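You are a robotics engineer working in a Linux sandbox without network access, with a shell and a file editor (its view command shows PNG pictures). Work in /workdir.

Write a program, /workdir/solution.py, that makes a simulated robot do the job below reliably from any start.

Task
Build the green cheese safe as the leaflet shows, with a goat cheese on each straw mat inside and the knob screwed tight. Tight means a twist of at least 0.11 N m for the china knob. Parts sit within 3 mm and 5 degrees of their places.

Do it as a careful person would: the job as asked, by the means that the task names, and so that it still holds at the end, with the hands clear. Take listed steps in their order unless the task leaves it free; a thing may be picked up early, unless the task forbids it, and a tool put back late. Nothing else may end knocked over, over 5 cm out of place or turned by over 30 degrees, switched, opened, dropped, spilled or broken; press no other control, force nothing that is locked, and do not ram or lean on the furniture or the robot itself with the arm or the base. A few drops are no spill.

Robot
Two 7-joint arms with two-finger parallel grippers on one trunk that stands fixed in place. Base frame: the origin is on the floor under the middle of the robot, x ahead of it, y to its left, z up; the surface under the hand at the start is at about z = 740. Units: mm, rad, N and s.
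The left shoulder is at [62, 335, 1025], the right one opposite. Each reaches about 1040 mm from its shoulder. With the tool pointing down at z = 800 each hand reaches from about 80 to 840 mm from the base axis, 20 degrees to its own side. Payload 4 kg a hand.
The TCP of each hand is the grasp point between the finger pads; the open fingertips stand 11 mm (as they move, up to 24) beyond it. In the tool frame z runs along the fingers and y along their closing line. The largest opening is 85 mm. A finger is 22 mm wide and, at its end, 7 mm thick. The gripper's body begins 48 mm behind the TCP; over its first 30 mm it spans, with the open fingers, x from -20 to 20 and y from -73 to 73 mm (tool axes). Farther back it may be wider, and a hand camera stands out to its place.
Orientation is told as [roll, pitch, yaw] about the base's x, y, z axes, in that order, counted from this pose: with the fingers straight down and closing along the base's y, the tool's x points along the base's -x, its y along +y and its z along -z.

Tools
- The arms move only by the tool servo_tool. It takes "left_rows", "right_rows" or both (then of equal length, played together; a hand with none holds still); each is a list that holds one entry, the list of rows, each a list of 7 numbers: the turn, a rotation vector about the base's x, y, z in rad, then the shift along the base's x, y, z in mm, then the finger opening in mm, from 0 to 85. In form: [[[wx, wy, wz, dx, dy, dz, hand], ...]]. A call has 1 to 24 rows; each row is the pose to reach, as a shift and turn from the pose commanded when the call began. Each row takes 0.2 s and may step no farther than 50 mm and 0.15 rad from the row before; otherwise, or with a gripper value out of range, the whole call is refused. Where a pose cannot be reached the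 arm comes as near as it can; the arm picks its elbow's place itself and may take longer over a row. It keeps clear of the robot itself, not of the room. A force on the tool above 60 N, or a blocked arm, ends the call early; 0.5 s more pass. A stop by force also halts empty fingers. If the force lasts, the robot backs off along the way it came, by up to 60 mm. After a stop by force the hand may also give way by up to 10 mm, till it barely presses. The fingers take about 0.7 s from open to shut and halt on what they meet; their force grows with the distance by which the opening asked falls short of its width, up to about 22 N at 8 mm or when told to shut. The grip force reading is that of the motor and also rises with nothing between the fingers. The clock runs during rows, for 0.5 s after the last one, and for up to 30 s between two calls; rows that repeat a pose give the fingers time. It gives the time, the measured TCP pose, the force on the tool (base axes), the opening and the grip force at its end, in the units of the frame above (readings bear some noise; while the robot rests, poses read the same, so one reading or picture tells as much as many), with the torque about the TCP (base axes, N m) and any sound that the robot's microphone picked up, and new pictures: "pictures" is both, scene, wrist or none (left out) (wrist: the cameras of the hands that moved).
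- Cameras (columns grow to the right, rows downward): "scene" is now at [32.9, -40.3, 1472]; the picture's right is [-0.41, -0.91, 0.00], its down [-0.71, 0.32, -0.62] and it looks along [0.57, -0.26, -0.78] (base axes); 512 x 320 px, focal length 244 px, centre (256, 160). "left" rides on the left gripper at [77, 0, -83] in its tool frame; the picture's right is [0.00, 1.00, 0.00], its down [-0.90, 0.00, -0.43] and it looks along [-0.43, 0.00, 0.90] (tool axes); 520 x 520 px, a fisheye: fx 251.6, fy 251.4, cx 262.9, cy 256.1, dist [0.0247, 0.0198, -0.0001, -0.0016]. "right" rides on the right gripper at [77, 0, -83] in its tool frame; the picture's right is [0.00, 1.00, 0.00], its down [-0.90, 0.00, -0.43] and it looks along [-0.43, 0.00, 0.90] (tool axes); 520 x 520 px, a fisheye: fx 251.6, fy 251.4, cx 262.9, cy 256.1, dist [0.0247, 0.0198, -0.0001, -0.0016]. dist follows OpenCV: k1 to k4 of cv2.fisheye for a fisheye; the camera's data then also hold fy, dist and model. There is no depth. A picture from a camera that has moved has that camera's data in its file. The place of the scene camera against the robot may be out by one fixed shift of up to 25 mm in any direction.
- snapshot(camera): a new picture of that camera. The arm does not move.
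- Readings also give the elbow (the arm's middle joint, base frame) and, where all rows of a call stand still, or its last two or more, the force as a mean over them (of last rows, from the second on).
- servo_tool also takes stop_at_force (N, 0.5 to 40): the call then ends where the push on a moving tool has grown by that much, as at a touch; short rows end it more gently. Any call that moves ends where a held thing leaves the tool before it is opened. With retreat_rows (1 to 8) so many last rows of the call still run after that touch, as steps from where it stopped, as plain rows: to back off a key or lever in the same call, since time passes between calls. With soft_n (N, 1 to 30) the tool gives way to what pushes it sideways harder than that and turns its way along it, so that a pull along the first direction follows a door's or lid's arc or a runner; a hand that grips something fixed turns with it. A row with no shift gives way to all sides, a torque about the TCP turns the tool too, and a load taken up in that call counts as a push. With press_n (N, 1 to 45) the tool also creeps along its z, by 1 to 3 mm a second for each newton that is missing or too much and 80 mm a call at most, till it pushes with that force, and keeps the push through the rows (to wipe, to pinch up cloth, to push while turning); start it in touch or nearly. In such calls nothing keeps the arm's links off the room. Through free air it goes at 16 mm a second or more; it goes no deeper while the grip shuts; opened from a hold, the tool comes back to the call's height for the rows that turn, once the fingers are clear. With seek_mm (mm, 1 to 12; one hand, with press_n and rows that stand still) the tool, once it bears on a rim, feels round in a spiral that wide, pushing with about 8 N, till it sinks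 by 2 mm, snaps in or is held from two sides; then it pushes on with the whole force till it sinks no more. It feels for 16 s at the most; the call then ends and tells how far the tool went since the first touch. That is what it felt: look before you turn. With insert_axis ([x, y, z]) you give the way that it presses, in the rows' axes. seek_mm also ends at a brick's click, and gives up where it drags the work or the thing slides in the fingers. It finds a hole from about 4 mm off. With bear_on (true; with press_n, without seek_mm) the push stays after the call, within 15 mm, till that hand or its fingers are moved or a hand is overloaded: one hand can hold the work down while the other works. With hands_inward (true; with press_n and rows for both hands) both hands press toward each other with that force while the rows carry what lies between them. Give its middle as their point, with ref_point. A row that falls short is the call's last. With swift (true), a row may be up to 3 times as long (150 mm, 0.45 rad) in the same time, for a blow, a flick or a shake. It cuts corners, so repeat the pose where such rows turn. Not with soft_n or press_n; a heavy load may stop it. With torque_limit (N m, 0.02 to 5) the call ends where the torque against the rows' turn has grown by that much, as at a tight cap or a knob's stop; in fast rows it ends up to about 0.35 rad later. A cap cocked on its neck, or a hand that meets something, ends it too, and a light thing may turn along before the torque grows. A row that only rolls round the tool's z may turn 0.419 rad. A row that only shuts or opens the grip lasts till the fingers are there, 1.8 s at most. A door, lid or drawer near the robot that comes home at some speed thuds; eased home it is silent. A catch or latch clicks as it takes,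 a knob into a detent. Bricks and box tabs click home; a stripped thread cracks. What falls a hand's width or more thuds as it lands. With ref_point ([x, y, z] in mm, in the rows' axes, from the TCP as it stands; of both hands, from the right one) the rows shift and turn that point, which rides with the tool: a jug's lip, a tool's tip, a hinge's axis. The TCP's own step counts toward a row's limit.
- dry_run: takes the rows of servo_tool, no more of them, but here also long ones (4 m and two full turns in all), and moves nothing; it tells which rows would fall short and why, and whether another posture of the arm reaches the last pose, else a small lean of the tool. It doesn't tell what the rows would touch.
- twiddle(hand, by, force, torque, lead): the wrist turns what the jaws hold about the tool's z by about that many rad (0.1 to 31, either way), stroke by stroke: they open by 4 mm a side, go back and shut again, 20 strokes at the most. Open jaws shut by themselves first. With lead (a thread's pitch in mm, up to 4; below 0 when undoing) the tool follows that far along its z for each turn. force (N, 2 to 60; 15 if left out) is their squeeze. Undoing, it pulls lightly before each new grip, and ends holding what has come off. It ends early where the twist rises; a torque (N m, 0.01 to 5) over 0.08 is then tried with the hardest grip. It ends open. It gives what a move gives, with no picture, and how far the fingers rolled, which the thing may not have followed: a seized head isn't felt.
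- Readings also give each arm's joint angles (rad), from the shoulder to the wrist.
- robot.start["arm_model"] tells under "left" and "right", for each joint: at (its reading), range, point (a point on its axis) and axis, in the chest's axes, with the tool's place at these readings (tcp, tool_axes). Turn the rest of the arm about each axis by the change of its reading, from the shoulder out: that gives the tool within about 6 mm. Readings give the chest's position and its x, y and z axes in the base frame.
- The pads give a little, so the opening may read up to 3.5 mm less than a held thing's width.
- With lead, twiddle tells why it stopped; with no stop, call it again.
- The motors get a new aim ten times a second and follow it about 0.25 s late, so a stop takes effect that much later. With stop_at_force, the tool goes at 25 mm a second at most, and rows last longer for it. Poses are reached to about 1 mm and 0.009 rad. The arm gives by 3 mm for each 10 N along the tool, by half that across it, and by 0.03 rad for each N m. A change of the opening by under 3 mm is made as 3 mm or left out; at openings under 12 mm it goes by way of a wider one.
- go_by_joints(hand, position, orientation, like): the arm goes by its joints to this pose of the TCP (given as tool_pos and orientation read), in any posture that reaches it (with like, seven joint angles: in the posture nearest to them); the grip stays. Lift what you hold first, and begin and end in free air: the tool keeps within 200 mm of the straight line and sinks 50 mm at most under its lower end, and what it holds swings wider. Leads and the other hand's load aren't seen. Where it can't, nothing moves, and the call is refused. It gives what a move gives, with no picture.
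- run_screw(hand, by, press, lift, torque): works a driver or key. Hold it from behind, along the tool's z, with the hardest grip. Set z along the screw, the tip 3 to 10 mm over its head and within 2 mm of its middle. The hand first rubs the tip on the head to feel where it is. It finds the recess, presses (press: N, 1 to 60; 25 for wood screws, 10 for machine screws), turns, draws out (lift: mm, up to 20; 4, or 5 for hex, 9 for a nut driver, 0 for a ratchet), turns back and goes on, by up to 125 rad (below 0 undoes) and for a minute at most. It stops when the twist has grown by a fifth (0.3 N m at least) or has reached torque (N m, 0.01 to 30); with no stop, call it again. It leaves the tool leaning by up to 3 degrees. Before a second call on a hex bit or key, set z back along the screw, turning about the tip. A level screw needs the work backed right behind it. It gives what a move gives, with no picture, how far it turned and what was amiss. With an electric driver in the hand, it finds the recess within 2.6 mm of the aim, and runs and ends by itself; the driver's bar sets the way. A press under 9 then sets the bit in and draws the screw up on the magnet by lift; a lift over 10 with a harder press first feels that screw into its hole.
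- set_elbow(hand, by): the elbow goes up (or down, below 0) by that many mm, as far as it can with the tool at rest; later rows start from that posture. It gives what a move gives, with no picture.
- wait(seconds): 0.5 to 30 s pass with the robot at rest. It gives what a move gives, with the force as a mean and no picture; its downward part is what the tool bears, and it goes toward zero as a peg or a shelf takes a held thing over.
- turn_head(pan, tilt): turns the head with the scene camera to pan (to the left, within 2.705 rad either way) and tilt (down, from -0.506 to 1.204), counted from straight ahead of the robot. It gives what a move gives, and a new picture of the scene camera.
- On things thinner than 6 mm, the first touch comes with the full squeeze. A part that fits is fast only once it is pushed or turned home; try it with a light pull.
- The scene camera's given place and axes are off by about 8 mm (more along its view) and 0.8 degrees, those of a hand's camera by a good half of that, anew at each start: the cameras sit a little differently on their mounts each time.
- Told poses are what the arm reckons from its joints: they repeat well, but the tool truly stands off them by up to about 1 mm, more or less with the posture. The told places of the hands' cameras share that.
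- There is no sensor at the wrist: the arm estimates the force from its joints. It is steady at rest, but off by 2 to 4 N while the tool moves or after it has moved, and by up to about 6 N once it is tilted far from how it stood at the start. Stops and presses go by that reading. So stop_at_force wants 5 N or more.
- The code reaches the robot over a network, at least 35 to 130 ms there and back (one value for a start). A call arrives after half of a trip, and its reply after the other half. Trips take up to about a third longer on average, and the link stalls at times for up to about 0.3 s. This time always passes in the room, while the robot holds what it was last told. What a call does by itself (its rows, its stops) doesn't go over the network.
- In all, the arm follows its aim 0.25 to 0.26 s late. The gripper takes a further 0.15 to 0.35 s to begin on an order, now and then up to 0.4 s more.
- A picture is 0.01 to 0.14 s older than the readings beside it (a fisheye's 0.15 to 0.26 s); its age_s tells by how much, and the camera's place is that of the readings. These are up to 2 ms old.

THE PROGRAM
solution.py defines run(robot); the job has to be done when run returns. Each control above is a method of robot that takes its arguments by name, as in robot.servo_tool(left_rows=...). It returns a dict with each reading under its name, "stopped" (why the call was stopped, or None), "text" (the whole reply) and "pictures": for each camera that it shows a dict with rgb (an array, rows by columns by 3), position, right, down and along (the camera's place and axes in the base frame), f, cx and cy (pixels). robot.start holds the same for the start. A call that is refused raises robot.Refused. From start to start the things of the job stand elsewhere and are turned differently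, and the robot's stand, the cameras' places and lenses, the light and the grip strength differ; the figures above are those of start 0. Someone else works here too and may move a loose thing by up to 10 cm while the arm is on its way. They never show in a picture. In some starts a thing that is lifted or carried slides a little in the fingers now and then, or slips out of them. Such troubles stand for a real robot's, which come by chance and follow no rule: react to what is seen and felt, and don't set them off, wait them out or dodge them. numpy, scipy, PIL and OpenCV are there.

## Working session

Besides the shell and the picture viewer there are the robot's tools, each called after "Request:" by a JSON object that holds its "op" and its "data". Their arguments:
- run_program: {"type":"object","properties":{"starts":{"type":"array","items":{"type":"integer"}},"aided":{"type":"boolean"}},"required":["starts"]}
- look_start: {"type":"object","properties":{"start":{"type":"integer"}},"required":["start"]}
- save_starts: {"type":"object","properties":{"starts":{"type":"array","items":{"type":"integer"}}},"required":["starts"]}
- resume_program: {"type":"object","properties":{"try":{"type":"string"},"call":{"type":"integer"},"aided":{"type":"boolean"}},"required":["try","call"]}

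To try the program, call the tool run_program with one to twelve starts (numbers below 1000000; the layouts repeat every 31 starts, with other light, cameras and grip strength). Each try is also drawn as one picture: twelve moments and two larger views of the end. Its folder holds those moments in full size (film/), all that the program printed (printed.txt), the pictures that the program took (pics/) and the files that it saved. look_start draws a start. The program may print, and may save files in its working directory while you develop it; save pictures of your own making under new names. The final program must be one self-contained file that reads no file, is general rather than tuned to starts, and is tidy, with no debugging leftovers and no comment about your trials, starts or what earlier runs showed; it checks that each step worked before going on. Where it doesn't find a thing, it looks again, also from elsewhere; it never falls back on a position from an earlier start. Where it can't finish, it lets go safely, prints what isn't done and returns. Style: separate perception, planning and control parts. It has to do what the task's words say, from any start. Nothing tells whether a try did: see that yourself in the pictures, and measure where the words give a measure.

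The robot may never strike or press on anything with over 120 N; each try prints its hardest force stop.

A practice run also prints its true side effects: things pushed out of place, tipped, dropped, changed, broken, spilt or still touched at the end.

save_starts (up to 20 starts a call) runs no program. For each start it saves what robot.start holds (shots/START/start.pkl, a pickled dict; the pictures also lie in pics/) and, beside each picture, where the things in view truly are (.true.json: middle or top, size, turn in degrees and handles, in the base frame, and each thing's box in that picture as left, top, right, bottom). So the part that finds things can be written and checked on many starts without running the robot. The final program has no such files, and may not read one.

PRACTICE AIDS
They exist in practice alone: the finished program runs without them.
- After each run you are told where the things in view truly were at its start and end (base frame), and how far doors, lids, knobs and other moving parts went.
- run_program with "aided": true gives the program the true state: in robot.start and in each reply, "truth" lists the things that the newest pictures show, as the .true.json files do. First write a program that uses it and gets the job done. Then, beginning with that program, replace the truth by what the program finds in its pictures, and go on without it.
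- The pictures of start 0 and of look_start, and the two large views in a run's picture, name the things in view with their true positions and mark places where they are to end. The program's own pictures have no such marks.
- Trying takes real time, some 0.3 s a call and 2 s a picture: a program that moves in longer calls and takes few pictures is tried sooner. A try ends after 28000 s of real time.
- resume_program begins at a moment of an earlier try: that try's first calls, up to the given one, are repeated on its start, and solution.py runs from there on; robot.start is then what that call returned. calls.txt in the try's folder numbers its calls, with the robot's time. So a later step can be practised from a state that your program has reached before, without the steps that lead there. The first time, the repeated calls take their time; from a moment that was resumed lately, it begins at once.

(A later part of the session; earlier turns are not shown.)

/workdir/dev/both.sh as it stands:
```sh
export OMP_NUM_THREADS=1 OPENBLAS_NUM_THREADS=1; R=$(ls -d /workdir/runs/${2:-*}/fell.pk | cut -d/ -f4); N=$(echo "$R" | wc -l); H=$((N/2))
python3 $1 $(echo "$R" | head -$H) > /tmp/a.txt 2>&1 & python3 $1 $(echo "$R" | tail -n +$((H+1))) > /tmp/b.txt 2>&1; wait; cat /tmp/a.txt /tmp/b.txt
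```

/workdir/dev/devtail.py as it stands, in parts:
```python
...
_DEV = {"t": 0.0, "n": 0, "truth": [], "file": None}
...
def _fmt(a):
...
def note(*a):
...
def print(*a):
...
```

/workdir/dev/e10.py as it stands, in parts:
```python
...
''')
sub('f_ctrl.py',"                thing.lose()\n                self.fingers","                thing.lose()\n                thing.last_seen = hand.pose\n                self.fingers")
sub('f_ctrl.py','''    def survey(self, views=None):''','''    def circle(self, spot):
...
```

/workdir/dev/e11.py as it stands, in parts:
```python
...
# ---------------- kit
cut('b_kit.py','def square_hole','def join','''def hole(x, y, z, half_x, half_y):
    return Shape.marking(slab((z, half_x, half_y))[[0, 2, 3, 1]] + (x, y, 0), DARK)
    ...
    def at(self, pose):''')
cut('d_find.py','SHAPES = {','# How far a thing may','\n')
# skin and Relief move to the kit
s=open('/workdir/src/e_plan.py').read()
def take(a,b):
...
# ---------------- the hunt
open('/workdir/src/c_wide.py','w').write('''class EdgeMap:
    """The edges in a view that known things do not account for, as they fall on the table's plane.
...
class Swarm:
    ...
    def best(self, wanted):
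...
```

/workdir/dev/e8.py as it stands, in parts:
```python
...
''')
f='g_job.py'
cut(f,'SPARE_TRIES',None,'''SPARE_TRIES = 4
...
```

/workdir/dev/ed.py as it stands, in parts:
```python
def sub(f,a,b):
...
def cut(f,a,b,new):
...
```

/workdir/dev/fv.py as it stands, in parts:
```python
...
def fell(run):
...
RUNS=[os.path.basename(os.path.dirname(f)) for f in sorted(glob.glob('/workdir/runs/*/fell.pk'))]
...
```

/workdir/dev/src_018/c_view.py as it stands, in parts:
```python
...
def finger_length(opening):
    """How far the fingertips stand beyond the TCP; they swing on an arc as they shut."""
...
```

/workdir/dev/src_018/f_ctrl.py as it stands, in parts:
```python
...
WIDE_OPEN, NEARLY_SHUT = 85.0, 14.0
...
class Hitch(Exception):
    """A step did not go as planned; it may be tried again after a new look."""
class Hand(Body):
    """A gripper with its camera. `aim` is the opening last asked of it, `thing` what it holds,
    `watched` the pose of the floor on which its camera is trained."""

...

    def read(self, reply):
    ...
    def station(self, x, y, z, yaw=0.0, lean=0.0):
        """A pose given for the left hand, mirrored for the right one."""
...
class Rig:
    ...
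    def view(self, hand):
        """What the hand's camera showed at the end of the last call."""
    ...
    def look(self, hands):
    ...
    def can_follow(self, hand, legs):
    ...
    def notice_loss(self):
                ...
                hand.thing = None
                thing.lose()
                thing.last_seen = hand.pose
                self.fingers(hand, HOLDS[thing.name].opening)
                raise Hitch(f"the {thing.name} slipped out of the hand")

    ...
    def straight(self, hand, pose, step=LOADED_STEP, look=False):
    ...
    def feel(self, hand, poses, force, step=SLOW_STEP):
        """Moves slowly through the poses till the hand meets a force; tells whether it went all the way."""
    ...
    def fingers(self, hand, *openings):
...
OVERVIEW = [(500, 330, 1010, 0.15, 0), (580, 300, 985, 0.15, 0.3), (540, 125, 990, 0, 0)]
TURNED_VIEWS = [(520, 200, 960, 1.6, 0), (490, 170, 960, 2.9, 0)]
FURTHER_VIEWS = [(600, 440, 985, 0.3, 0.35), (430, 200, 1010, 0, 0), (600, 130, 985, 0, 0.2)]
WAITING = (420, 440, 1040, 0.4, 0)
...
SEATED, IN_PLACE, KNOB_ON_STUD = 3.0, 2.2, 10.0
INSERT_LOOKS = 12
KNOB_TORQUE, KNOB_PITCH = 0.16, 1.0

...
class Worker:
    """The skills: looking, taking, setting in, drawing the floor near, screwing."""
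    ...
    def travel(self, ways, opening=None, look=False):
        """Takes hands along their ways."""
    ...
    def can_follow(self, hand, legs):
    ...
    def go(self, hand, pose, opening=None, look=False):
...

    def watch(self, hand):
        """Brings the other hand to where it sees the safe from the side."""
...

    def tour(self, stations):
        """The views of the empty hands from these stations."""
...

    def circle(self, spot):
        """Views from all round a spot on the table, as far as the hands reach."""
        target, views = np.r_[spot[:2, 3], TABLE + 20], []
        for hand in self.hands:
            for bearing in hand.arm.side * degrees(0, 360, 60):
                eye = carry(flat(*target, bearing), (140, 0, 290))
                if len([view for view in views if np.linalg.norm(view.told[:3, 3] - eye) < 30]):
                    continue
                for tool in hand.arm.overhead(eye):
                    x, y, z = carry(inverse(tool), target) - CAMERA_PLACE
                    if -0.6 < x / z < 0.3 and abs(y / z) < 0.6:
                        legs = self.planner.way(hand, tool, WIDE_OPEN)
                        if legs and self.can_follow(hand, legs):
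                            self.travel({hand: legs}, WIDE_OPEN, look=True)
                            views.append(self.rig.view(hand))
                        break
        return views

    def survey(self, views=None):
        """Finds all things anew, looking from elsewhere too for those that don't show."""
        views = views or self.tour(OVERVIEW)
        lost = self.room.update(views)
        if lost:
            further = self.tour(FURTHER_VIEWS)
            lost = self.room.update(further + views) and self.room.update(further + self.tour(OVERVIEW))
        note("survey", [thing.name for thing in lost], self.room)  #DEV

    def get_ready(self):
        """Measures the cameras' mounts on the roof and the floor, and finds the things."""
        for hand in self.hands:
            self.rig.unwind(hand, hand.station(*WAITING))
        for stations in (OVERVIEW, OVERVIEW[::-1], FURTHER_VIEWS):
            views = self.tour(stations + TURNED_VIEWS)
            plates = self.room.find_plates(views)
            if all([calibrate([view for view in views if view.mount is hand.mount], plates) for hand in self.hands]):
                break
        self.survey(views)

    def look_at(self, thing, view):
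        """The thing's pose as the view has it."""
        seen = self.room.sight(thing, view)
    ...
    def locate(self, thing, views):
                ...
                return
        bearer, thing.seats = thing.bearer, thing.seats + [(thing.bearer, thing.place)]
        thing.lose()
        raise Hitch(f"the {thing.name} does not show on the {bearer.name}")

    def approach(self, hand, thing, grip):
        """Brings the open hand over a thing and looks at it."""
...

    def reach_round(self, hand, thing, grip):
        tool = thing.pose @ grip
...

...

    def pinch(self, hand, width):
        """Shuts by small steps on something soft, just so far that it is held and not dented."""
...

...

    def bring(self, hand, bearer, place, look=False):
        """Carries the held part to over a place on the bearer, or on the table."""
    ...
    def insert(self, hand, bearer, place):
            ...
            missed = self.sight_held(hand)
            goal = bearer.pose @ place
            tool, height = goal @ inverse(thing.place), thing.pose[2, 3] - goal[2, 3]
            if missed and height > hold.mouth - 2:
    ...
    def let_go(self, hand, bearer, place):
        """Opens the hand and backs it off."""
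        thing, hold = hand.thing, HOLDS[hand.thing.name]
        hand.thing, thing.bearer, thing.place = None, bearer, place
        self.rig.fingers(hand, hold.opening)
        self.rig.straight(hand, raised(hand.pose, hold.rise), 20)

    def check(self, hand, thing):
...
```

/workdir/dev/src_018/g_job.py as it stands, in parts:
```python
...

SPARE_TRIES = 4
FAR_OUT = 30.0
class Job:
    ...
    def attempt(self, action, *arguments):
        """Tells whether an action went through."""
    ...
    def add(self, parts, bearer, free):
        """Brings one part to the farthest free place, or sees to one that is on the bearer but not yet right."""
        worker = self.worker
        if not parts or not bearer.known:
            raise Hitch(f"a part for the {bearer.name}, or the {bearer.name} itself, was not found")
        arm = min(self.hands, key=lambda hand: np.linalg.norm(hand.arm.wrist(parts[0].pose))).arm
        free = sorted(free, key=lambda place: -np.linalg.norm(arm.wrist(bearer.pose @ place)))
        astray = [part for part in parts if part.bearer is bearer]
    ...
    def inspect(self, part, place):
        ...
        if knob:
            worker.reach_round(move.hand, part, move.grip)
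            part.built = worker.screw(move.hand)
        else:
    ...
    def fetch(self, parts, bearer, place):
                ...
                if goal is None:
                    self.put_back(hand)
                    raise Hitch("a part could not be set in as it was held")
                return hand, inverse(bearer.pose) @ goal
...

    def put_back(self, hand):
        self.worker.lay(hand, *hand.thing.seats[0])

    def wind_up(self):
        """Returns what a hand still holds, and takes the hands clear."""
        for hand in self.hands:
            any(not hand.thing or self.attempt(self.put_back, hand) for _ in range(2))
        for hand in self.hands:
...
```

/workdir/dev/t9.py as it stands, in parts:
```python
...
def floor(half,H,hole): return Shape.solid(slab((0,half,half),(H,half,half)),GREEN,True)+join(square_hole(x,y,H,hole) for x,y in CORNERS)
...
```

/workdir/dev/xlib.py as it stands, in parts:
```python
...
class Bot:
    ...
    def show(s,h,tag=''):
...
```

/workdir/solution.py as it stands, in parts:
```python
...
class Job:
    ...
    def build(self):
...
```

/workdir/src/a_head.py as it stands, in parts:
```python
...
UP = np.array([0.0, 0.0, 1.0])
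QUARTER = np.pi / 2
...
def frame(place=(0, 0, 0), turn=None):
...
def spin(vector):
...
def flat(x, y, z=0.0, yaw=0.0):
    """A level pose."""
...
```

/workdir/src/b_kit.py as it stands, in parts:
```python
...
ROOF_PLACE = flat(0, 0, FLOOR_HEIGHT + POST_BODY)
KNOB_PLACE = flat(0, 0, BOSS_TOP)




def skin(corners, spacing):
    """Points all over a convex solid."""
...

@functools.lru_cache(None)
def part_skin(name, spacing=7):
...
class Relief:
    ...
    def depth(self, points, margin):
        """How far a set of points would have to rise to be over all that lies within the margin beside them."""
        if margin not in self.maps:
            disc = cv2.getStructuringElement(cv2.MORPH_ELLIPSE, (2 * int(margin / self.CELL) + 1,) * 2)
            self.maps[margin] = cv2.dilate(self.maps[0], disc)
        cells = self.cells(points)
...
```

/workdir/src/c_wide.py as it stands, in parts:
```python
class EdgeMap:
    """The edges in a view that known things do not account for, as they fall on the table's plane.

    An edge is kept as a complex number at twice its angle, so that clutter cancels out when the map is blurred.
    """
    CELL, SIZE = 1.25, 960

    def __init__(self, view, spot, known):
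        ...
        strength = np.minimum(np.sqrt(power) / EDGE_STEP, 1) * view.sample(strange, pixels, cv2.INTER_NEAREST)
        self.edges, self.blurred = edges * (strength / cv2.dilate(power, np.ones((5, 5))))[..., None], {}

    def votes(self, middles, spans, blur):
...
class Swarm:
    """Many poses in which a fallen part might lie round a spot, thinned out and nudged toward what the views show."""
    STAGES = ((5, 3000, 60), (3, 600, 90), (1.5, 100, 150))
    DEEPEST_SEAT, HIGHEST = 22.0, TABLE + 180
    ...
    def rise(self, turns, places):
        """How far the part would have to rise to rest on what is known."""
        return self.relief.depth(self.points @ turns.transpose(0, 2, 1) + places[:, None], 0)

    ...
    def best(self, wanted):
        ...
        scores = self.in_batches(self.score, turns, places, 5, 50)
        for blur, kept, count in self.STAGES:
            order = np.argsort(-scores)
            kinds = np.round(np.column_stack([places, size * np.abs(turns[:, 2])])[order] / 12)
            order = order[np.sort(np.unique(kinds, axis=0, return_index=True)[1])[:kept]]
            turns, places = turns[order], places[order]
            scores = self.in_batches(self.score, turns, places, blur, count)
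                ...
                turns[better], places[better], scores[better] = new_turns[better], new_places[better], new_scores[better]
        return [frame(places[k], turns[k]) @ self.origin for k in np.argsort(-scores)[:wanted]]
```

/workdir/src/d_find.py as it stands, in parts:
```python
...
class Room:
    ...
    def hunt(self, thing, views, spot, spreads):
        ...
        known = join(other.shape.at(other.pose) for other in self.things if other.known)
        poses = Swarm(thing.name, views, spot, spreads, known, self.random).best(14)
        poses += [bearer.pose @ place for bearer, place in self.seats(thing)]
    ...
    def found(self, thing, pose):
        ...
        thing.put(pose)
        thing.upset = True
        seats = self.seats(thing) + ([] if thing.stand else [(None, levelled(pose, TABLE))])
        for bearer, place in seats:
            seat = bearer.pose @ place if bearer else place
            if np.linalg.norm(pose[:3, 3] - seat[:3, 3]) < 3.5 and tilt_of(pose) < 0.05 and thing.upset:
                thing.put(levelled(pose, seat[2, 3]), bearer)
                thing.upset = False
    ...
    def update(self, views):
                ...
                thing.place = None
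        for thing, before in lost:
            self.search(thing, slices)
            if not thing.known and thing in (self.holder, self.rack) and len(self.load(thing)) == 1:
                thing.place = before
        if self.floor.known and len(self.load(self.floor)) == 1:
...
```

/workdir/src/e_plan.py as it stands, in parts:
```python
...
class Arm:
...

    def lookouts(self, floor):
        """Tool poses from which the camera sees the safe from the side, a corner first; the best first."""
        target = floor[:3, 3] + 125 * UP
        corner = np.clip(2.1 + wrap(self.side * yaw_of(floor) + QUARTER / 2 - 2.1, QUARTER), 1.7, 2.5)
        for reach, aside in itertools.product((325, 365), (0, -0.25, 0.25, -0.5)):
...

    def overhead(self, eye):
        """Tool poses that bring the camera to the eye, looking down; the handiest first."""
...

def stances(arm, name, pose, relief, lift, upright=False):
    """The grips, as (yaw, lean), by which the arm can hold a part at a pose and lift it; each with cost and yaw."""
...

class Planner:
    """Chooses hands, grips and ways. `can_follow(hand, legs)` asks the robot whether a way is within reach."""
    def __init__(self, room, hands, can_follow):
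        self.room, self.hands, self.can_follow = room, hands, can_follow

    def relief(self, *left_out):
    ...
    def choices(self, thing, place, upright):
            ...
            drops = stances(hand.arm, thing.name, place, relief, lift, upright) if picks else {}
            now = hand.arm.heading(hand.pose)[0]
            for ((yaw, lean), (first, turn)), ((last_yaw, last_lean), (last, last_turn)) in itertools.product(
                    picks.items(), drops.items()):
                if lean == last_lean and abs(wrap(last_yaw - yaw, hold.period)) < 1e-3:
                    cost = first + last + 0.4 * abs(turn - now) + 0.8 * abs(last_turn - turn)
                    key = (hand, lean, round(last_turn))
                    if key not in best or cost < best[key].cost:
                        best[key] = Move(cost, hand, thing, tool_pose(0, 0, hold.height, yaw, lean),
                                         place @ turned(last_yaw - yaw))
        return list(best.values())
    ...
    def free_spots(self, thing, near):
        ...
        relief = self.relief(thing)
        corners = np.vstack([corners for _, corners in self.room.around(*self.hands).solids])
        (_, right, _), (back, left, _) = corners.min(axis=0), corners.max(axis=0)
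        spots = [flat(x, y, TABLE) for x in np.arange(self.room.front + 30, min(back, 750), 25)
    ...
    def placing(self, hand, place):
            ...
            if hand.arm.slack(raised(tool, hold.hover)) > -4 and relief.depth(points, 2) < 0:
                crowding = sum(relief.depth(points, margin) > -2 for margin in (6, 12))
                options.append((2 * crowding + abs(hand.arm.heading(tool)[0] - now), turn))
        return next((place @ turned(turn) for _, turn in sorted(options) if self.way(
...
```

```bash
cd /workdir/dev && cat > e12.py <<'EOF'
from ed import *
sub('b_kit.py','BOSS_TOP)\n\n\n\n\ndef skin','BOSS_TOP)\n\n\ndef skin')
sub('d_find.py','''            if np.linalg.norm(pose[:3, 3] - seat[:3, 3]) < 3.5 and tilt_of(pose) < 0.05 and thing.upset:
                thing.put(levelled(pose, seat[2, 3]), bearer)''','''            on_stud = bearer is self.roof and pose[2, 3] < seat[2, 3] + STUD_TOP - BOSS_TOP
            if distance(pose, seat) < 3.5 and tilt_of(pose) < 0.05 and (on_stud or abs(pose[2, 3] - seat[2, 3]) < 3.5):
                thing.put(levelled(pose, pose[2, 3] if on_stud else seat[2, 3]), bearer)''')
sub('e_plan.py','''    def lookouts(self, floor):
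        """Tool poses from which the camera sees the safe from the side, a corner first; the best first."""
        target = floor[:3, 3] + 125 * UP
        corner = np.clip(2.1 + wrap(self.side * yaw_of(floor) + QUARTER / 2 - 2.1, QUARTER), 1.7, 2.5)''','''    def lookouts(self, site):
        """Tool poses from which the camera sees a site on the table from the side, a corner first; the best first."""
        target = site[:3, 3] + 125 * UP
        corner = np.clip(2.1 + wrap(self.side * yaw_of(site) + QUARTER / 2 - 2.1, QUARTER), 1.7, 2.5)''')
cut('e_plan.py','def stances(','class Planner','''def crowding(relief, points):
    """The cost of having these points near to other bodies, or None if they would touch."""
    return next((cost for margin, cost in ((12, 0), (6, 1.5), (2, 5)) if relief.depth(points, margin) < -2), None)


def stances(arm, name, pose, relief, lift, upright=False):
    """The grips, as (yaw, lean), by which the arm can hold a part at a pose and lift it; each with cost and yaw."""
    hold, found = HOLDS[name], {}
    body = gripper_skin(hold.opening, hold.width)
    for yaw, lean in itertools.product(hold.yaws, [0.0] if upright else hold.leans):
        tool = pose @ tool_pose(0, 0, hold.height, yaw, lean)
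        slack = arm.slack(raised(tool, lift))
        nearness = crowding(relief, carry(tool, body)) if slack > 0 else None
        if nearness is not None:
            heading, roll = arm.heading(tool)
            found[yaw, lean] = (nearness + 0.3 * abs(roll - 0.8) + 14 * abs(lean) + 0.1 * max(0, 20 - slack), heading)
    return found


''')
sub('e_plan.py','''                crowding = sum(relief.depth(points, margin) > -2 for margin in (6, 12))
                options.append((2 * crowding +''','''                nearness = sum(relief.depth(points, margin) > -2 for margin in (6, 12))
                options.append((2 * nearness +''')
sub('e_plan.py','''        self.room, self.hands, self.can_follow = room, hands, can_follow
''','''        self.room, self.hands, self.can_follow, self.failed = room, hands, can_follow, []

    def distrust(self, tool):
        """The cost of a grip for being like those that have failed."""
        return 6.0 * sum(np.linalg.norm((tool - other)[:3, 3]) < 20 and np.linalg.norm(turn_between(tool, other)) < 0.3
                         for other in self.failed)
''')
sub('e_plan.py','''                    cost = first + last + 0.4 * abs(turn - now) + 0.8 * abs(last_turn - turn)
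                    key = (hand, lean, round(last_turn))
                    if key not in best or cost < best[key].cost:
                        best[key] = Move(cost, hand, thing, tool_pose(0, 0, hold.height, yaw, lean),
                                         place @ turned(last_yaw - yaw))''','''                    cost = first + last + doubts[yaw, lean] + 0.4 * abs(turn - now) + 0.8 * abs(last_turn - turn)
                    key = (hand, lean, round(last_turn))
                    if key not in best or cost < best[key].cost:
                        best[key] = Move(cost, hand, thing, tool_pose(0, 0, hold.height, yaw, lean),
                                         place @ turned(last_yaw - yaw))''')
sub('e_plan.py','''            now = hand.arm.heading(hand.pose)[0]
            for ((yaw''','''            now = hand.arm.heading(hand.pose)[0]
            doubts = {pick: self.distrust(thing.pose @ tool_pose(0, 0, hold.height, *pick)) for pick in picks}
            for ((yaw''')
sub('e_plan.py','''        corners = np.vstack([corners for _, corners in self.room.around(*self.hands).solids])
''','''        corners = self.room.around(*self.hands).corners
''')
open('/workdir/src/e_rescue.py','w').write('''# Grips for parts that lie anyhow: places (x, z) on the part with the greatest and least lean there, in degrees;
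# how far the fingertips go beyond that place; and by how much the jaws may stand askew to the part as they shut.
Clasps = namedtuple("Clasps", "places depths skews")
CLASPS = {
    "cheese": Clasps([(0, 16, 0, 55)], (12, 7), [0]),
    "post": Clasps([(0, z, 0, 55) for z in (82, 66, 50)], (18, 10, 3.5), [0]),
    "panel": Clasps([(x, 86, 0, 55 if x <= 0 else 20) for x in (0, -22, 22, -44, 44)]
                    + [(-46, z, 50, 70) for z in (70, 52)], (15, 4), (0, -15, 15, -30, 30, -42, 42, -52, 52)),
    "roof": Clasps([(0, 38, 0, 30)], (7,), [0]),
    "knob": Clasps([(0, 23, 0, 55)], (16, 7), [0]),
}
Clasp = namedtuple("Clasp", "cost grip tool opening lift")
Rescue = namedtuple("Rescue", "cost hand pose clasp bearer place")
STEEPEST, RUN_UP = np.radians(62), 45.0


def backed(tool, by):
    return tool @ frame((0, 0, -by))


@functools.lru_cache(None)
def clasps(name):
    """For each grip: the tool's pose on the part as the fingers shut, their opening before, and the lift after.

    A panel that lies too flat for the jaws is taken askew by a free edge; it swings into them as it is lifted.
    """
    hold, options, points, found = HOLDS[name], CLASPS[name], part_skin(name, 3), []
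    tip = finger_length(hold.width)
    for (rank, (x, z, least, most)), depth, lean, skew in itertools.product(
            enumerate(options.places), options.depths, (0, 15, 30, 45, 55, 70), np.radians(options.skews)):
        if least <= lean <= most and not (skew and depth > min(options.depths)):
            for side in {-1, 1} if x or lean else {1}:
                grip = backed(tool_pose(side * x, 0, z, 0, side * np.radians(lean)), tip - depth)
                tool, width = backed(backed(grip, 8 - tip) @ frame(turn=spin((skew, 0, 0))), tip - 8), hold.width
                if skew:
                    local = carry(inverse(tool), points)
                    within = local[(np.abs(local[:, 0]) < 12) & (local[:, 2] < tip + 1), 1]
                    tool, width = tool @ frame((0, (within.min() + within.max()) / 2, 0)), np.ptp(within)
                cost = 0.25 * rank + 0.08 * (options.depths[0] - depth) + 4 * np.radians(lean) ** 2 + 7 * skew ** 2
                found += [Clasp(cost, turned(yaw) @ grip, turned(yaw) @ tool, 2 * round(width / 2) + 9.0,
                                25 + 125 * abs(np.sin(skew))) for yaw in hold.yaws if width < 60]
    return found


class Rescuer:
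    """Plans how a fallen part gets back into its stand, or upright on the table."""

    def __init__(self, planner, thing):
        self.planner, self.thing, self.hold = planner, thing, HOLDS[thing.name]
        self.relief, room, stand = planner.relief(thing), planner.room, thing.stand
        if stand:
            sites = [stand.pose @ slot for slot in room.free_slots(stand)] if stand.known else []
            yaws = self.hold.yaws
        else:
            sites = [place for bearer, place in thing.seats[:1] if not bearer
                     and self.relief.depth(carry(place, part_skin(thing.name)), 8) <= 0]
            sites += planner.free_spots(thing, thing.pose)[:40:5]
            yaws = degrees(0, 360, 30 if thing.name in ROUND else 90)
        self.places = [site @ turned(yaw) for site in sites for yaw in yaws]
        self.watches, self.drops = {}, {}

    def picks(self, pose):
        """The ways of taking the part from a pose, as (cost, hand, its frame for that, clasp); the cheapest first."""
        covered = Relief(self.planner.room.around(self.thing, *self.planner.hands) + self.thing.shape.at(pose))
        found = []
        for there, clasp in itertools.product([pose @ each for each in likenesses(self.thing.name)],
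                                              clasps(self.thing.name)):
            tool = there @ clasp.tool
            slope, body = np.pi - tilt_of(tool), gripper_skin(clasp.opening, self.hold.width)
            if slope < STEEPEST and self.relief.depth(carry(tool, body), 2) < -2:
                costs = [crowding(relief, carry(backed(tool, by), body))
                         for relief, by in ((self.relief, 0), (self.relief, RUN_UP / 2), (covered, RUN_UP))]
                for hand in self.planner.hands if None not in costs else ():
                    slack = min(map(hand.arm.slack, (tool, backed(tool, RUN_UP), raised(tool, clasp.lift + 20))))
                    cost = (clasp.cost + max(costs) + 4 * slope ** 2 + 0.3 * abs(hand.arm.heading(tool)[1] - 0.8)
                            + 0.03 * max(0, 60 - slack) + self.planner.distrust(tool))
                    found += [(cost, hand, there, clasp)] * bool(slack > 0)
        return sorted(found, key=lambda pick: pick[0])

    def watched(self, hand, place, tool):
        """Whether the other hand could look on while this one sets the part into its stand."""
        other, = (each.arm for each in self.planner.hands if each is not hand)
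        key = (hand, *place[:2, 3].round())
        if key not in self.watches:
            self.watches[key] = [pose for pose in other.lookouts(levelled(place, TABLE)) if other.slack(pose) > 0]
        return any(other.clear_of(pose, tool) for pose in self.watches[key][:6])

    def places_for(self, hand, grip):
        """Where the hand could set the part down with this grip, as (cost, yaw of the tool, place)."""
        key, body = (hand, grip.tobytes()), gripper_skin(self.hold.opening, self.hold.width)
        if key not in self.drops:
            self.drops[key] = []
            for place in self.places:
                tool = place @ grip
                over = raised(tool, max(self.hold.hover, self.hold.rise))
                cost = crowding(self.relief, carry(tool, body)) if hand.arm.slack(over) > 0 else None
                if cost is not None and (not self.thing.stand or self.watched(hand, place, over)):
                    heading, roll = hand.arm.heading(tool)
                    self.drops[key].append((cost + 0.3 * abs(roll - 0.8) + distance(place, self.thing.pose) / 200,
                                            heading, place))
        return self.drops[key]

    def rescues(self, pose, count):
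        """Picks from a pose, each with its best place; the cheapest first."""
        found, stand = [], self.thing.stand
        for cost, hand, there, clasp in self.picks(pose):
            first = hand.arm.heading(there @ clasp.tool)[0]
            drops = [(more + 0.5 * abs(last - first), place) for more, last, place in self.places_for(hand, clasp.grip)]
            if drops:
                more, place = min(drops, key=lambda drop: drop[0])
                found.append(Rescue(cost + more, hand, there, clasp, stand, inverse(stand.pose) @ place if stand else place))
                if len(found) == count:
                    break
        return sorted(found, key=lambda rescue: rescue.cost)

    def plan(self):
        """The cheapest rescue that the robot can follow, or None."""
        for rescue in self.rescues(self.thing.pose, 60)[:30]:
            hand, clasp = rescue.hand, rescue.clasp
            tool = rescue.pose @ clasp.tool
            start, lifted = backed(tool, RUN_UP), raised(tool, clasp.lift)
            end = (rescue.bearer.pose @ rescue.place if rescue.bearer else rescue.place) @ clasp.grip
            carrying = route(hand.arm, lifted, raised(end, self.hold.hover), gripper_skin(self.hold.width),
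                             carry(inverse(clasp.grip), part_skin(self.thing.name)), self.relief)
            fetching = carrying and self.planner.way(hand, start, clasp.opening)
            if fetching and self.planner.can_follow(hand, fetching + [[start, tool], [tool, lifted]] + carrying
                                                    + [[raised(end, self.hold.hover), end]]):
                return rescue
        return None
''')
# ---------------- control
sub('f_ctrl.py','`watched` the pose of the floor on which','`watched` the site on which')
sub('f_ctrl.py','''                thing.lose()
                thing.last_seen = hand.pose
''','''                thing.lose()
''')
cut('f_ctrl.py','    def watch(self','    def tour','''    def watch(self, hand, site):
        """Brings the other hand to where it sees a site from the side."""
        watcher = self.other(hand)
        if watcher.watched is None or distance(watcher.watched, site) > 25:
            for pose in watcher.arm.lookouts(site):
                legs = watcher.arm.clear_of(pose, hand.pose) and self.planner.way(watcher, pose, NEARLY_SHUT)
                if legs and self.rig.can_follow(watcher, legs):
                    self.travel({watcher: legs}, NEARLY_SHUT)
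                    watcher.watched = site
                    return
            raise Hitch(f"the {watcher.name} hand finds no place from which to watch")

''')
cut('f_ctrl.py','    def circle(self','    def get_ready','''    def circle(self, spot):
        """Views from all round a spot on the table, as far as the empty hands reach."""
        target, views = np.r_[spot[:2, 3], TABLE + 20], {}
        for hand in [hand for hand in self.hands if not hand.thing]:
            for sixth in hand.arm.side * np.arange(6) % 6:
                tool = hand.arm.overhead(carry(flat(*target, sixth * np.pi / 3), (140, 0, 290)), target)
                legs = sixth not in views and tool is not None and self.planner.way(hand, tool, WIDE_OPEN)
                if legs and self.can_follow(hand, legs):
                    self.travel({hand: legs}, WIDE_OPEN, look=True)
                    views[sixth] = self.rig.view(hand)
        return list(views.values())

    def hunt(self, thing, overview):
        """Looks closely for a part where it was last seen, then wherever the pictures hint at it."""
        spot, room = thing.last_seen, self.room
        for last in (False, False, True):
            if spot is None:
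                spot = room.hunt(thing, overview, flat(570, 0, TABLE), (130, 260)).pose
            views = self.circle(spot)
            fit = room.hunt(thing, views if len(views) > 3 else views + overview, spot, (50, 110))
            if fit.quality > FOUND and (last or distance(fit.pose, spot) < 150):
                return room.found(thing, fit.pose)
            spot = fit.pose if fit.quality > FOUND else None

    def survey(self, views=None):
        """Finds all things anew, looking from elsewhere too for those that don't show."""
        views, room = views or self.tour(OVERVIEW), self.room
        for thing in room.things:
            if thing.upset and not thing.bearer:
                thing.lose()
        if any(thing.last_seen is None for thing in room.update(views)):
            further = self.tour(FURTHER_VIEWS)
            if room.update(further + views):
                room.update(further + self.tour(OVERVIEW))
        for thing in room.things:
            if thing.name in HOLDS and thing.place is None:
                self.hunt(thing, views)
        note("survey", [thing.name for thing in room.things if not thing.known], self.room)  #DEV

''')
cut('e_plan.py','    def overhead(self','@functools','''    def overhead(self, eye, target):
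        """The handiest tool pose that points down, more or less, and shows the target from the eye; or None."""
        tools = []
        for yaw, lean in itertools.product(degrees(0, 360, 20), (-0.3, 0, 0.3, 0.6)):
            tool = frame(eye) @ tool_pose(0, 0, 0, yaw, lean) @ frame(-CAMERA_PLACE)
            x, y, z = carry(inverse(tool), target) - CAMERA_PLACE
            tools += [tool] * bool(self.slack(tool) > 10 and -0.6 < x / z < 0.3 and abs(y / z) < 0.6)
        return min(tools, key=lambda tool: abs(self.heading(tool)[1] - 0.6), default=None)


''')
sub('f_ctrl.py','INSERT_LOOKS = 12\n','INSERT_LOOKS, FOUND = 12, 0.6\n')
sub('f_ctrl.py','''        bearer, thing.seats = thing.bearer, thing.seats + [(thing.bearer, thing.place)]
''','''        bearer = thing.bearer
''')
cut('f_ctrl.py','    def reach_round','    def pinch','''    def reach_round(self, hand, thing, start, tool):
        """Feels the open fingers from the start to their place at a thing."""
        if not self.rig.feel(hand, [start, tool], 10):
            self.give_up(hand, start, tool, f"the fingers met something on their way to the {thing.name}")

    def give_up(self, hand, start, tool, why):
        self.planner.failed.append(tool)
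        self.rig.straight(hand, start, 10)
        raise Hitch(why)

    def shut(self, hand, thing):
        if thing.name == "cheese":
            self.pinch(hand, HOLDS["cheese"].width)
        else:
            self.rig.fingers(hand, 0)
        note("gripped", hand.opening, hand.squeeze)  #DEV

    def grasp(self, hand, thing, grip):
        hold = HOLDS[thing.name]
        self.approach(hand, thing, grip)
        tool = thing.pose @ grip
        self.reach_round(hand, thing, raised(tool, hold.rise), tool)
        self.shut(hand, thing)
        if abs(hand.opening - hold.width) > 3:
            self.rig.fingers(hand, hold.opening)
            self.give_up(hand, raised(tool, hold.rise), tool, f"the fingers did not shut on the {thing.name}")

''')
cut('f_ctrl.py','    def bring(self','            goal = bearer.pose @ place\n            tool, height','''    def pick_up(self, thing, rescue):
        """Takes a fallen part, which is then bound for the rescue's place."""
        hand, clasp, hold = rescue.hand, rescue.clasp, HOLDS[thing.name]
        tool = rescue.pose @ clasp.tool
        start = backed(tool, RUN_UP)
        self.go(hand, start, clasp.opening)
        self.reach_round(hand, thing, start, tool)
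        self.shut(hand, thing)
        if hand.opening > hold.width - 3:
            self.rig.feel(hand, [raised(tool, clasp.lift)], 20)
        note("picked", hand.opening, hand.squeeze, hand.pose[:3, 3] - tool[:3, 3])  #DEV
        if abs(hand.opening - hold.width) > 3:
            self.rig.feel(hand, [tool], 6)
            self.rig.fingers(hand, clasp.opening)
            self.give_up(hand, backed(hand.pose, RUN_UP), tool, f"the fingers got no hold on the {thing.name}")
        hand.thing, thing.bearer, thing.place = thing, hand, inverse(clasp.grip)
        thing.seats = [(rescue.bearer, rescue.place)]

    def bring(self, hand, bearer, place, look=False):
        """Carries the held part to over a place on the bearer, or on the table."""
        thing = hand.thing
        thing.seats = thing.seats[:1] + [(bearer, place)]
        over = raised(bearer.pose @ place if bearer else place, HOLDS[thing.name].hover)
        self.go(hand, over @ inverse(thing.place), look=look)

    def lay(self, hand, bearer, place):
        """Sets the held part down on the bearer, or on the table, by the hand's own view, and lets it go."""
        thing, hover, tool = hand.thing, HOLDS[hand.thing.name].hover, None
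        self.bring(hand, bearer, place, look=bool(bearer))
        for _ in range(4):
            goal = self.look_at(bearer, self.rig.view(hand)) @ place if bearer else place
            last, tool = tool, levelled(goal, goal[2, 3]) @ inverse(thing.place)
            if last is not None and distance(last, tool) < 2.5:
                return self.let_go(hand, bearer, place)
            lifted = [] if last is None else [raised(hand.pose, hover)]
            self.rig.feel(hand, lifted + [raised(tool, hover), raised(tool, 0.5 + thing.upset)], 7)
            if bearer:
                self.rig.look([hand])
        raise Hitch(f"the {bearer.name} does not stay in its place")

    def sight_held(self, hand, base):
        """Measures the held part against its base with both hands' cameras; tells what does not show."""
        for _ in range(2):
            missed = self.room.sight_held(hand.thing, base, self.rig.look([hand, self.other(hand)]))
            if not missed:
                break
        return missed

    def insert(self, hand, bearer, place):
        """Lowers the held part into its place, looking between the stages; begins anew where it catches."""
        thing, hold, rig = hand.thing, HOLDS[hand.thing.name], self.rig
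        hold = hold._replace(mouth=RACK_HEIGHT - RACK_SEAT) if bearer is self.room.rack else hold
        self.bring(hand, bearer, place)
        self.watch(hand, levelled(bearer.pose @ place, TABLE) if bearer is thing.stand else bearer.root.pose)
        before, catches = np.inf, 0
        for _ in range(INSERT_LOOKS):
            missed = self.sight_held(hand, bearer.root)
''')
sub('f_ctrl.py','''        hand.thing, thing.bearer, thing.place = None, bearer, place
        self.rig.fingers(hand, hold.opening)
        self.rig.straight(hand, raised(hand.pose, hold.rise), 20)
''','''        hand.thing, thing.bearer, thing.place, thing.upset, thing.last_seen = None, bearer, place, False, None
        self.rig.fingers(hand, hold.opening)
        self.rig.straight(hand, raised(hand.pose, hold.rise), 20)

    def put_back(self, hand):
        """Returns the held part to its stand, or to the table."""
        thing = hand.thing
        bearer, place = thing.seats[0]
        if bearer and thing.name != "cheese":
            self.insert(hand, bearer, place)
            self.let_go(hand, bearer, place)
        else:
            self.lay(hand, bearer, place)

    def recover(self, thing):
        """Brings a fallen part back to its stand, or upright on the table."""
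        if not thing.bearer:
            rescue = Rescuer(self.planner, thing).plan()
            if not rescue:
                raise Hitch(f"no hand gets at the fallen {thing.name}")
            note("rescue", rescue.hand.name, rescue.cost, "slope", np.degrees(np.pi - tilt_of(rescue.pose @ rescue.clasp.tool)), "lean", np.degrees(np.pi - tilt_of(rescue.clasp.grip)), "skew", np.degrees(np.linalg.norm(turn_between(rescue.clasp.grip, rescue.clasp.tool))), rescue.clasp.grip[:3, 3], rescue.clasp.opening)  #DEV
            self.pick_up(thing, rescue)
        self.put_back(thing.bearer)
        self.survey(self.tour(OVERVIEW + TURNED_VIEWS * (thing.name == "post")))
''')
sub('d_find.py','''        for thing, before in lost:
            self.search(thing, slices)
''','''        for thing, before in lost:
            if thing.last_seen is None:
                self.search(thing, slices)
''')
sub('d_find.py','''        thing.upset = True
''','''        thing.upset, thing.last_seen = True, None
''')
# ---------------- job
sub('g_job.py','SPARE_TRIES = 4','SPARE_TRIES = 10')
sub('g_job.py','''        worker = self.worker
        if not parts or''','''        worker = self.worker
        for thing in self.room.things:
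            if thing.upset:
                return worker.recover(thing)
        if not parts or''')
sub('g_job.py','''            worker.reach_round(move.hand, part, move.grip)
''','''            worker.reach_round(move.hand, part, move.hand.pose, part.pose @ move.grip)
''')
sub('g_job.py','self.put_back(hand)\n                    raise','worker.put_back(hand)\n                    raise')
cut('g_job.py','    def put_back','    def wind_up','')
sub('g_job.py','self.attempt(self.put_back, hand)','self.attempt(self.worker.put_back, hand)')
EOF
python3 e12.py && cd .. && python3 dev/build.py dev && cat dev/plansim.py | head -30 && cat > dev/t31.py <<'EOF'
from fv import *
import time
def hands():
    H=[Hand('left',1),Hand('right',-1)]
    for h in H: h.place=h.station(*WAITING)
    return H
if __name__=='__main__':
  for run in (sys.argv[1:] or RUNS):
    R,th,over,near,T=fell(run); t=time.time(); R.front=R.around().corners[:,0].min()
    f=R.hunt(th,near,th.last_seen,(50,110)); R.found(th,f.pose); t1=time.time()
    pickle.dump(f.pose,open(f'/workdir/runs/{run}/pose.pk','wb'))
    print(run[9:],th.name,'q %.2f'%f.quality,(carry(f.pose,th.shape.middle)-T['centre']).round(1),th.upset,end=' ')
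    if th.upset:
        P=Planner(R,hands(),lambda *a:True); S=Rescuer(P,th); n=len(S.picks(th.pose)); r=S.plan()
        print('picks',n,'places',len(S.places),r and '%s cost %.1f slope %.0f lean %.0f skew %.0f op %d'%(r.hand.name,r.cost,np.degrees(np.pi-tilt_of(r.pose@r.clasp.tool)),np.degrees(np.pi-tilt_of(r.clasp.grip)),np.degrees(np.linalg.norm(turn_between(r.clasp.grip,r.clasp.tool))),r.clasp.opening),end=' ')
    print('%.0fs %.0fs'%(t1-t,time.time()-t1),flush=True)
EOF
cd dev; bash both.sh t31.py
```

```text
2223 lines
from pv import *
import pv,time
def room_of(s):
    G=things(s); R=Room()
    R.floor.put(tp(G['cheese safe floor'][0])); R.roof.put(tp(G['cheese safe roof'][0])); R.knob.put(tp(G['china knob'][0]))
    for c,t in zip(R.cheeses,G['goat cheese']): c.put(tp(t))
    for th,n in((R.holder,'grooved post'),(R.rack,'gauze panel')):
        P=np.array(sorted([t['centre'][:2] for t in G[n]],key=lambda p:p[1])); d=P[-1]-P[0]; th.put(flat(*P.mean(0),740,np.arctan2(d[1],d[0])-QUARTER))
    for p in R.posts[2:]: p.place=p.place@turned(-QUARTER)
    L=G['cheese safe leaflet']; F=R.floor.pose
    R.leaflet.put(flat(L[0]['centre'][0]-96,L[0]['centre'][1],740) if L else flat(max(F[0,3]+150,max([c.pose[0,3]+35 for c in R.cheeses+[R.knob] if c.pose[1,3]<F[1,3]+240],default=0),R.holder.pose[0,3]+45),F[1,3],740))
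    R.front=min(c[:,0].min() for _,c in R.around().solids); return R
class FakeRig:
    def __init__(s,robot): s.hands=[Hand('left',1),Hand('right',-1)]; s.robot=s; s.Refused=KeyError; s.rows=0
    def can_follow(s,h,l): return True
    def follow(s,paths,look=False):
        s.rows+=max(map(len,paths.values()))
        for h,p in paths.items(): h.place=p[-1]
class FakeWorker(Worker):
    def get_ready(s):
        for h in s.hands: h.place=h.station(*TURNED_VIEWS[-1])
    def survey(s): pass
    def locate(s,*a): pass
    def grasp(s,hand,thing,grip):
        s.approach(hand,thing,grip); hand.place=thing.pose@grip; hand.aim=HOLDS[thing.name].width
    def look_at(s,t,v): return t.pose
    def insert(s,hand,bearer,place):
        s.bring(hand,bearer,place); w=s.other(hand).watched; s.watch(hand); hand.place=bearer.pose@place@inverse(hand.thing.place)
        if s.other(hand).watched is not w: pv.note('watch',s.other(hand))
    def screw(s,h): s.let_go(h,s.room.roof,KNOB_PLACE); return True
1003 post q 0.77 [ 1.   2.  -0.7] True picks 36 places 4 right cost 10.7 slope 23 lean 55 skew 0 op 35 6s 0s
1104 post q 0.78 [ 0.6 -0.7  0.3] True picks 0 places 8 None 6s 0s
1207 post q 0.82 [ 0.9 -0.3  0. ] False 6s 0s
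1308 panel q 0.38 [ 91.1 306.  -13.8] True picks 504 places 4 right cost 4.4 slope 27 lean 0 skew 0 op 15 7s 1s
1409 panel q 0.79 [-0.2  0.  -0.4] True picks 17 places 4 left cost 15.5 slope 62 lean 30 skew 30 op 25 7s 0s
1607 panel q 0.75 [ 0.3 -0.7  1.6] False 6s 0s
1708 panel q 0.77 [ 0.2 -1.2  0.7] True picks 0 places 4 None 7s 1s
1809 panel q 0.84 [-0.5 -0.  -0.6] True picks 146 places 6 right cost 8.0 slope 45 lean 45 skew 0 op 15 7s 1s
1910 panel q 0.87 [1.  0.3 0. ] False 7s 0s
2005 post q 0.88 [ 1.1  0.1 -1.4] True picks 13 places 12 right cost 8.7 slope 35 lean 55 skew 0 op 35 6s 0s
2106 post q 0.79 [ 0.3 -0.7 -0.3] True picks 191 places 16 right cost 1.8 slope 0 lean 0 skew 0 op 35 6s 1s
2211 roof q 0.92 [ 1.6 -1.4 -0.9] True picks 130 places 28 left cost 0.6 slope 9 lean 0 skew 0 op 43 7s 1s
2312 roof q 0.92 [ 1.6  0.9 -0.3] True picks 0 places 32 None 7s 0s
```

```bash
cd /workdir/dev && python3 -c "import mujoco" 2>&1 | tail -1; python3 - <<'EOF'
from fv import *
for r in RUNS:
    e=pickle.load(open(f'/workdir/runs/{r}/fell.pk','rb')); L=open(f'/workdir/runs/{r}/calls.txt').read().splitlines(); print(r,e['n'],len(L),[l[:70] for l in L if l.split()[0].strip(':.')==str(e['n'][0])])
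EOF
cat > t32.py <<'EOF'
from fv import *
import time
for run in (sys.argv[1:] or RUNS):
    R,th,over,near,T=fell(run); out=[]; t=time.time()
    for k in range(4):
        f=R.hunt(th,near,th.last_seen,(50,110)); out.append('%.2f/%.0f'%(f.quality,np.linalg.norm(carry(f.pose,th.shape.middle)-T['centre'])))
    f=R.hunt(th,over,flat(570,0,TABLE),(130,260))
    print(run[9:],th.name,out,'wide %.2f/%.0f'%(f.quality,np.linalg.norm(carry(f.pose,th.shape.middle)-T['centre'])),'%.0fs'%(time.time()-t),flush=True)
EOF
python3 - <<'EOF'
from ed import *
sub('c_wide.py','''    """The edges in a view that known things do not account for, as they fall on the table's plane.
''','''    """The edges in a view that known things do not account for, as they fall on the table's plane.
''')
sub('c_wide.py','''        self.edges, self.blurred = edges * (strength / cv2.dilate(power, np.ones((5, 5))))[..., None], {}
''','''        strength *= power / cv2.dilate(power, np.ones((5, 5)))
        strength /= 1 + (cv2.GaussianBlur(strength, (0, 0), 14) / self.BUSY) ** 2
        self.edges, self.blurred = edges * (strength / power)[..., None], {}
''')
sub('c_wide.py','CELL, SIZE = 1.25, 960','CELL, SIZE, BUSY = 1.25, 960, 0.25')
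sub('c_wide.py','''        for blur, kept, count in self.STAGES:
            order = np.argsort(-scores)
            kinds = np.round(np.column_stack([places, size * np.abs(turns[:, 2])])[order] / 12)
            order = order[np.sort(np.unique(kinds, axis=0, return_index=True)[1])[:kept]]
''','''
        def fittest(kept, grain):
            order = np.argsort(-scores)
            kinds = np.round(np.column_stack([places, size * np.abs(turns[:, 2])])[order] / grain)
            return order[np.sort(np.unique(kinds, axis=0, return_index=True)[1])[:kept]]

        for blur, kept, count in self.STAGES:
            order = fittest(kept, 12)
''')
sub('c_wide.py','for k in np.argsort(-scores)[:wanted]]','for k in fittest(wanted, 12)]')
sub('c_wide.py','((5, 3000, 60), (3, 600, 90), (1.5, 100, 150))','((5, 5000, 70), (3, 1000, 110), (1.5, 250, 200))')
sub('d_find.py','.best(14)','.best(24)')
EOF
bash both.sh t32.py
```

```text
017_start1003 (37, 40, 53) 54 ['37 104.6 s servo_tool']
017_start1104 (49, 52, 67) 68 ['49 116.2 s servo_tool']
018_start1207 (34, 37, 49) 50 ['34 86.2 s servo_tool']
018_start1308 (109, 112, 126) 127 ['109 238.1 s servo_tool']
018_start1409 (145, 148, 163) 164 ['145 293.9 s servo_tool']
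018_start1607 (93, 96, 110) 111 ['93 197.0 s servo_tool']
018_start1708 (106, 109, 122) 123 ['106 224.9 s servo_tool']
018_start1809 (118, 121, 135) 136 ['118 247.8 s servo_tool']
018_start1910 (132, 135, 149) 150 ['132 281.1 s servo_tool']
018_start2005 (62, 65, 78) 79 ['62 141.8 s servo_tool']
018_start2106 (75, 78, 92) 93 ['75 169.9 s servo_tool']
018_start2211 (173, 176, 189) 190 ['173 375.9 s servo_tool']
018_start2312 (161, 164, 178) 179 ['161 342.2 s servo_tool']
1003 post ['0.77/2', '0.77/2', '0.77/2', '0.77/2'] wide 0.47/149 39s
1104 post ['0.78/1', '0.78/1', '0.78/1', '0.78/1'] wide 0.45/215 39s
1207 post ['0.82/1', '0.82/1', '0.82/1', '0.83/1'] wide 0.77/3 36s
1308 panel ['0.43/304', '0.38/297', '0.39/289', '0.43/334'] wide 0.56/284 42s
1409 panel ['0.79/0', '0.79/0', '0.79/0', '0.79/0'] wide 0.74/1 44s
1607 panel ['0.75/2', '0.75/2', '0.75/2', '0.74/2'] wide 0.63/480 43s
1708 panel ['0.77/1', '0.77/1', '0.77/1', '0.77/1'] wide 0.57/158 41s
1809 panel ['0.84/1', '0.84/1', '0.84/1', '0.84/1'] wide 0.88/1 41s
1910 panel ['0.87/1', '0.87/1', '0.87/1', '0.87/1'] wide 0.92/1 42s
2005 post ['0.87/2', '0.88/2', '0.87/2', '0.87/2'] wide 0.69/1 41s
2106 post ['0.79/1', '0.79/1', '0.79/1', '0.79/1'] wide 0.53/233 42s
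2211 roof ['0.92/2', '0.92/2', '0.92/2', '0.92/2'] wide 0.91/2 47s
2312 roof ['0.33/7', '0.48/27', '0.92/2', '0.37/28'] wide 0.74/46 46s
```

```bash
cd /workdir/dev && python3 - <<'EOF'
from ed import *
sub('b_kit.py','''        """How far a set of points would have to rise to be over all that lies within the margin beside them."""
        if margin not in self.maps:
            disc = cv2.getStructuringElement(cv2.MORPH_ELLIPSE, (2 * int(margin / self.CELL) + 1,) * 2)
            self.maps[margin] = cv2.dilate(self.maps[0], disc)''','''        """How far a set of points would have to rise to be over all bodies, grown sideways by the margin."""
        if margin not in self.maps:
            disc = cv2.getStructuringElement(cv2.MORPH_ELLIPSE, (2 * int(abs(margin) / self.CELL) + 1,) * 2)
            self.maps[margin] = (cv2.dilate if margin > 0 else cv2.erode)(self.maps[0], disc)''')
sub('c_wide.py','places[:, None], 0)','places[:, None], -8)')
sub('f_ctrl.py','FOUND = 12, 0.6','FOUND = 12, 0.64')
EOF
sed -i 's/range(4)/range(3)/; s/^    f=R.hunt(th,over.*/    pass/' t32.py; bash both.sh t32.py
cat >> devtail.py <<'EOF'
class _Done(BaseException): pass
def _state(w):
    R = w.room; ix = lambda b: None if b is None else R.things.index(b) if b in R.things else b.name
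    return dict(n=_DEV['n'], takes=_DEV.get('takes', 0), front=R.front, mounts={h.name: h.mount for h in w.hands}, aims={h.name: h.aim for h in w.hands},
                things=[(ix(t.bearer), t.place, t.built, t.upset, t.last_seen, [(ix(b), p) for b, p in t.seats]) for t in R.things])
_survey, _ready, _recover = Worker.survey, Worker.get_ready, Worker.recover
def _saving(self, views=None):
    if views is None: _pk.dump(_state(self), open('state%d.pk' % _DEV['n'], 'wb')); note('STATE saved')
    return _survey(self, views)
def _restoring(self):
    S = _STATES.get(_START)
    if not S or _DEV['last']['time_s'] < 5: return _ready(self)
    R = self.room; ob = lambda b: None if b is None else R.things[b] if isinstance(b, int) else [h for h in self.hands if h.name == b][0]
    _DEV['n'], _DEV['drops'], R.front = S['n'], [], S['front']
    for h in self.hands: h.mount[:] = S['mounts'][h.name]; h.aim = S['aims'][h.name]
    for t, (b, p, built, upset, seen, seats) in zip(R.things, S['things']):
        t.bearer, t.place, t.built, t.upset, t.last_seen, t.seats = ob(b), p, built, upset, seen, [(ob(b), p) for b, p in seats]
        if isinstance(b, str): t.bearer.thing = t
    self.survey()
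def _stopping(self, thing):
    _recover(self, thing)
    if _STOP and not any(t.upset for t in self.room.things): print('RECOVERED', _fmt(thing)); raise _Done()
Worker.survey, Worker.get_ready, Worker.recover = _saving, _restoring, _stopping
_STATES, _STOP = {}, False
_run2 = run
def run(robot):
    try: _run2(robot)
    except _Done: pass
EOF
cat > resume.py <<'EOF'
"""python3 resume.py [stop] RUN[:N] ... : dev build with states embedded"""
import sys,os,pickle,base64,glob,subprocess,numpy as np
subprocess.run(['python3','/workdir/dev/build.py','dev']); S={}
for spec in [a for a in sys.argv[1:] if a!='stop']:
    run,_,n=spec.partition(':'); d=f'/workdir/runs/{run}'; start=int(run.split('start')[1])
    if os.path.exists(d+'/fell.pk'):
        e=pickle.load(open(d+'/fell.pk','rb'))
        s=dict(n=e['n'][0],front=np.inf,mounts=e['mounts'],aims={'left':85.,'right':85.},things=[(b,p,built,False,e['spot'] if i==e['thing'] else None,[]) for i,(_,b,p,built) in enumerate(e['state'])])
    else: s=pickle.load(open(d+f'/state{n}.pk' if n else min(glob.glob(d+'/state*.pk'),key=lambda f:int(f.split('state')[1][:-3])),'rb'))
    S[start]=s; print(run,'call',s['n'])
open('/workdir/solution.py','a').write('import base64\n_STATES = _pk.loads(base64.b64decode(%r)); _STOP = %r\n'%(base64.b64encode(pickle.dumps(S)),'stop' in sys.argv))
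EOF
python3 resume.py stop $(ls -d ../runs/*/fell.pk | cut -d/ -f3) | tr '\n' ';'
```

```text
1003 post ['0.77/2', '0.77/2', '0.78/2'] wide 0.78/2 22s
1104 post ['0.78/1', '0.77/1', '0.77/1'] wide 0.77/1 23s
1207 post ['0.82/1', '0.82/1', '0.82/1'] wide 0.82/1 19s
1308 panel ['0.42/281', '0.44/334', '0.35/252'] wide 0.35/252 21s
1409 panel ['0.79/0', '0.79/0', '0.79/0'] wide 0.79/0 23s
1607 panel ['0.75/2', '0.75/2', '0.75/2'] wide 0.75/2 23s
1708 panel ['0.77/1', '0.77/1', '0.77/1'] wide 0.77/1 23s
1809 panel ['0.84/1', '0.84/1', '0.84/1'] wide 0.84/1 25s
1910 panel ['0.87/1', '0.87/1', '0.87/1'] wide 0.87/1 22s
2005 post ['0.87/2', '0.87/2', '0.87/2'] wide 0.87/2 20s
2106 post ['0.79/1', '0.79/1', '0.79/1'] wide 0.79/1 22s
2211 roof ['0.92/2', '0.92/2', '0.92/2'] wide 0.92/2 25s
2312 roof ['0.37/28', '0.31/322', '0.47/7'] wide 0.47/7 24s
2257 lines;017_start1003 call 37;017_start1104 call 49;018_start1207 call 34;018_start1308 call 109;018_start1409 call 145;018_start1607 call 93;018_start1708 call 106;018_start1809 call 118;018_start1910 call 132;018_start2005 call 62;018_start2106 call 75;018_start2211 call 173;018_start2312 call 161;
```

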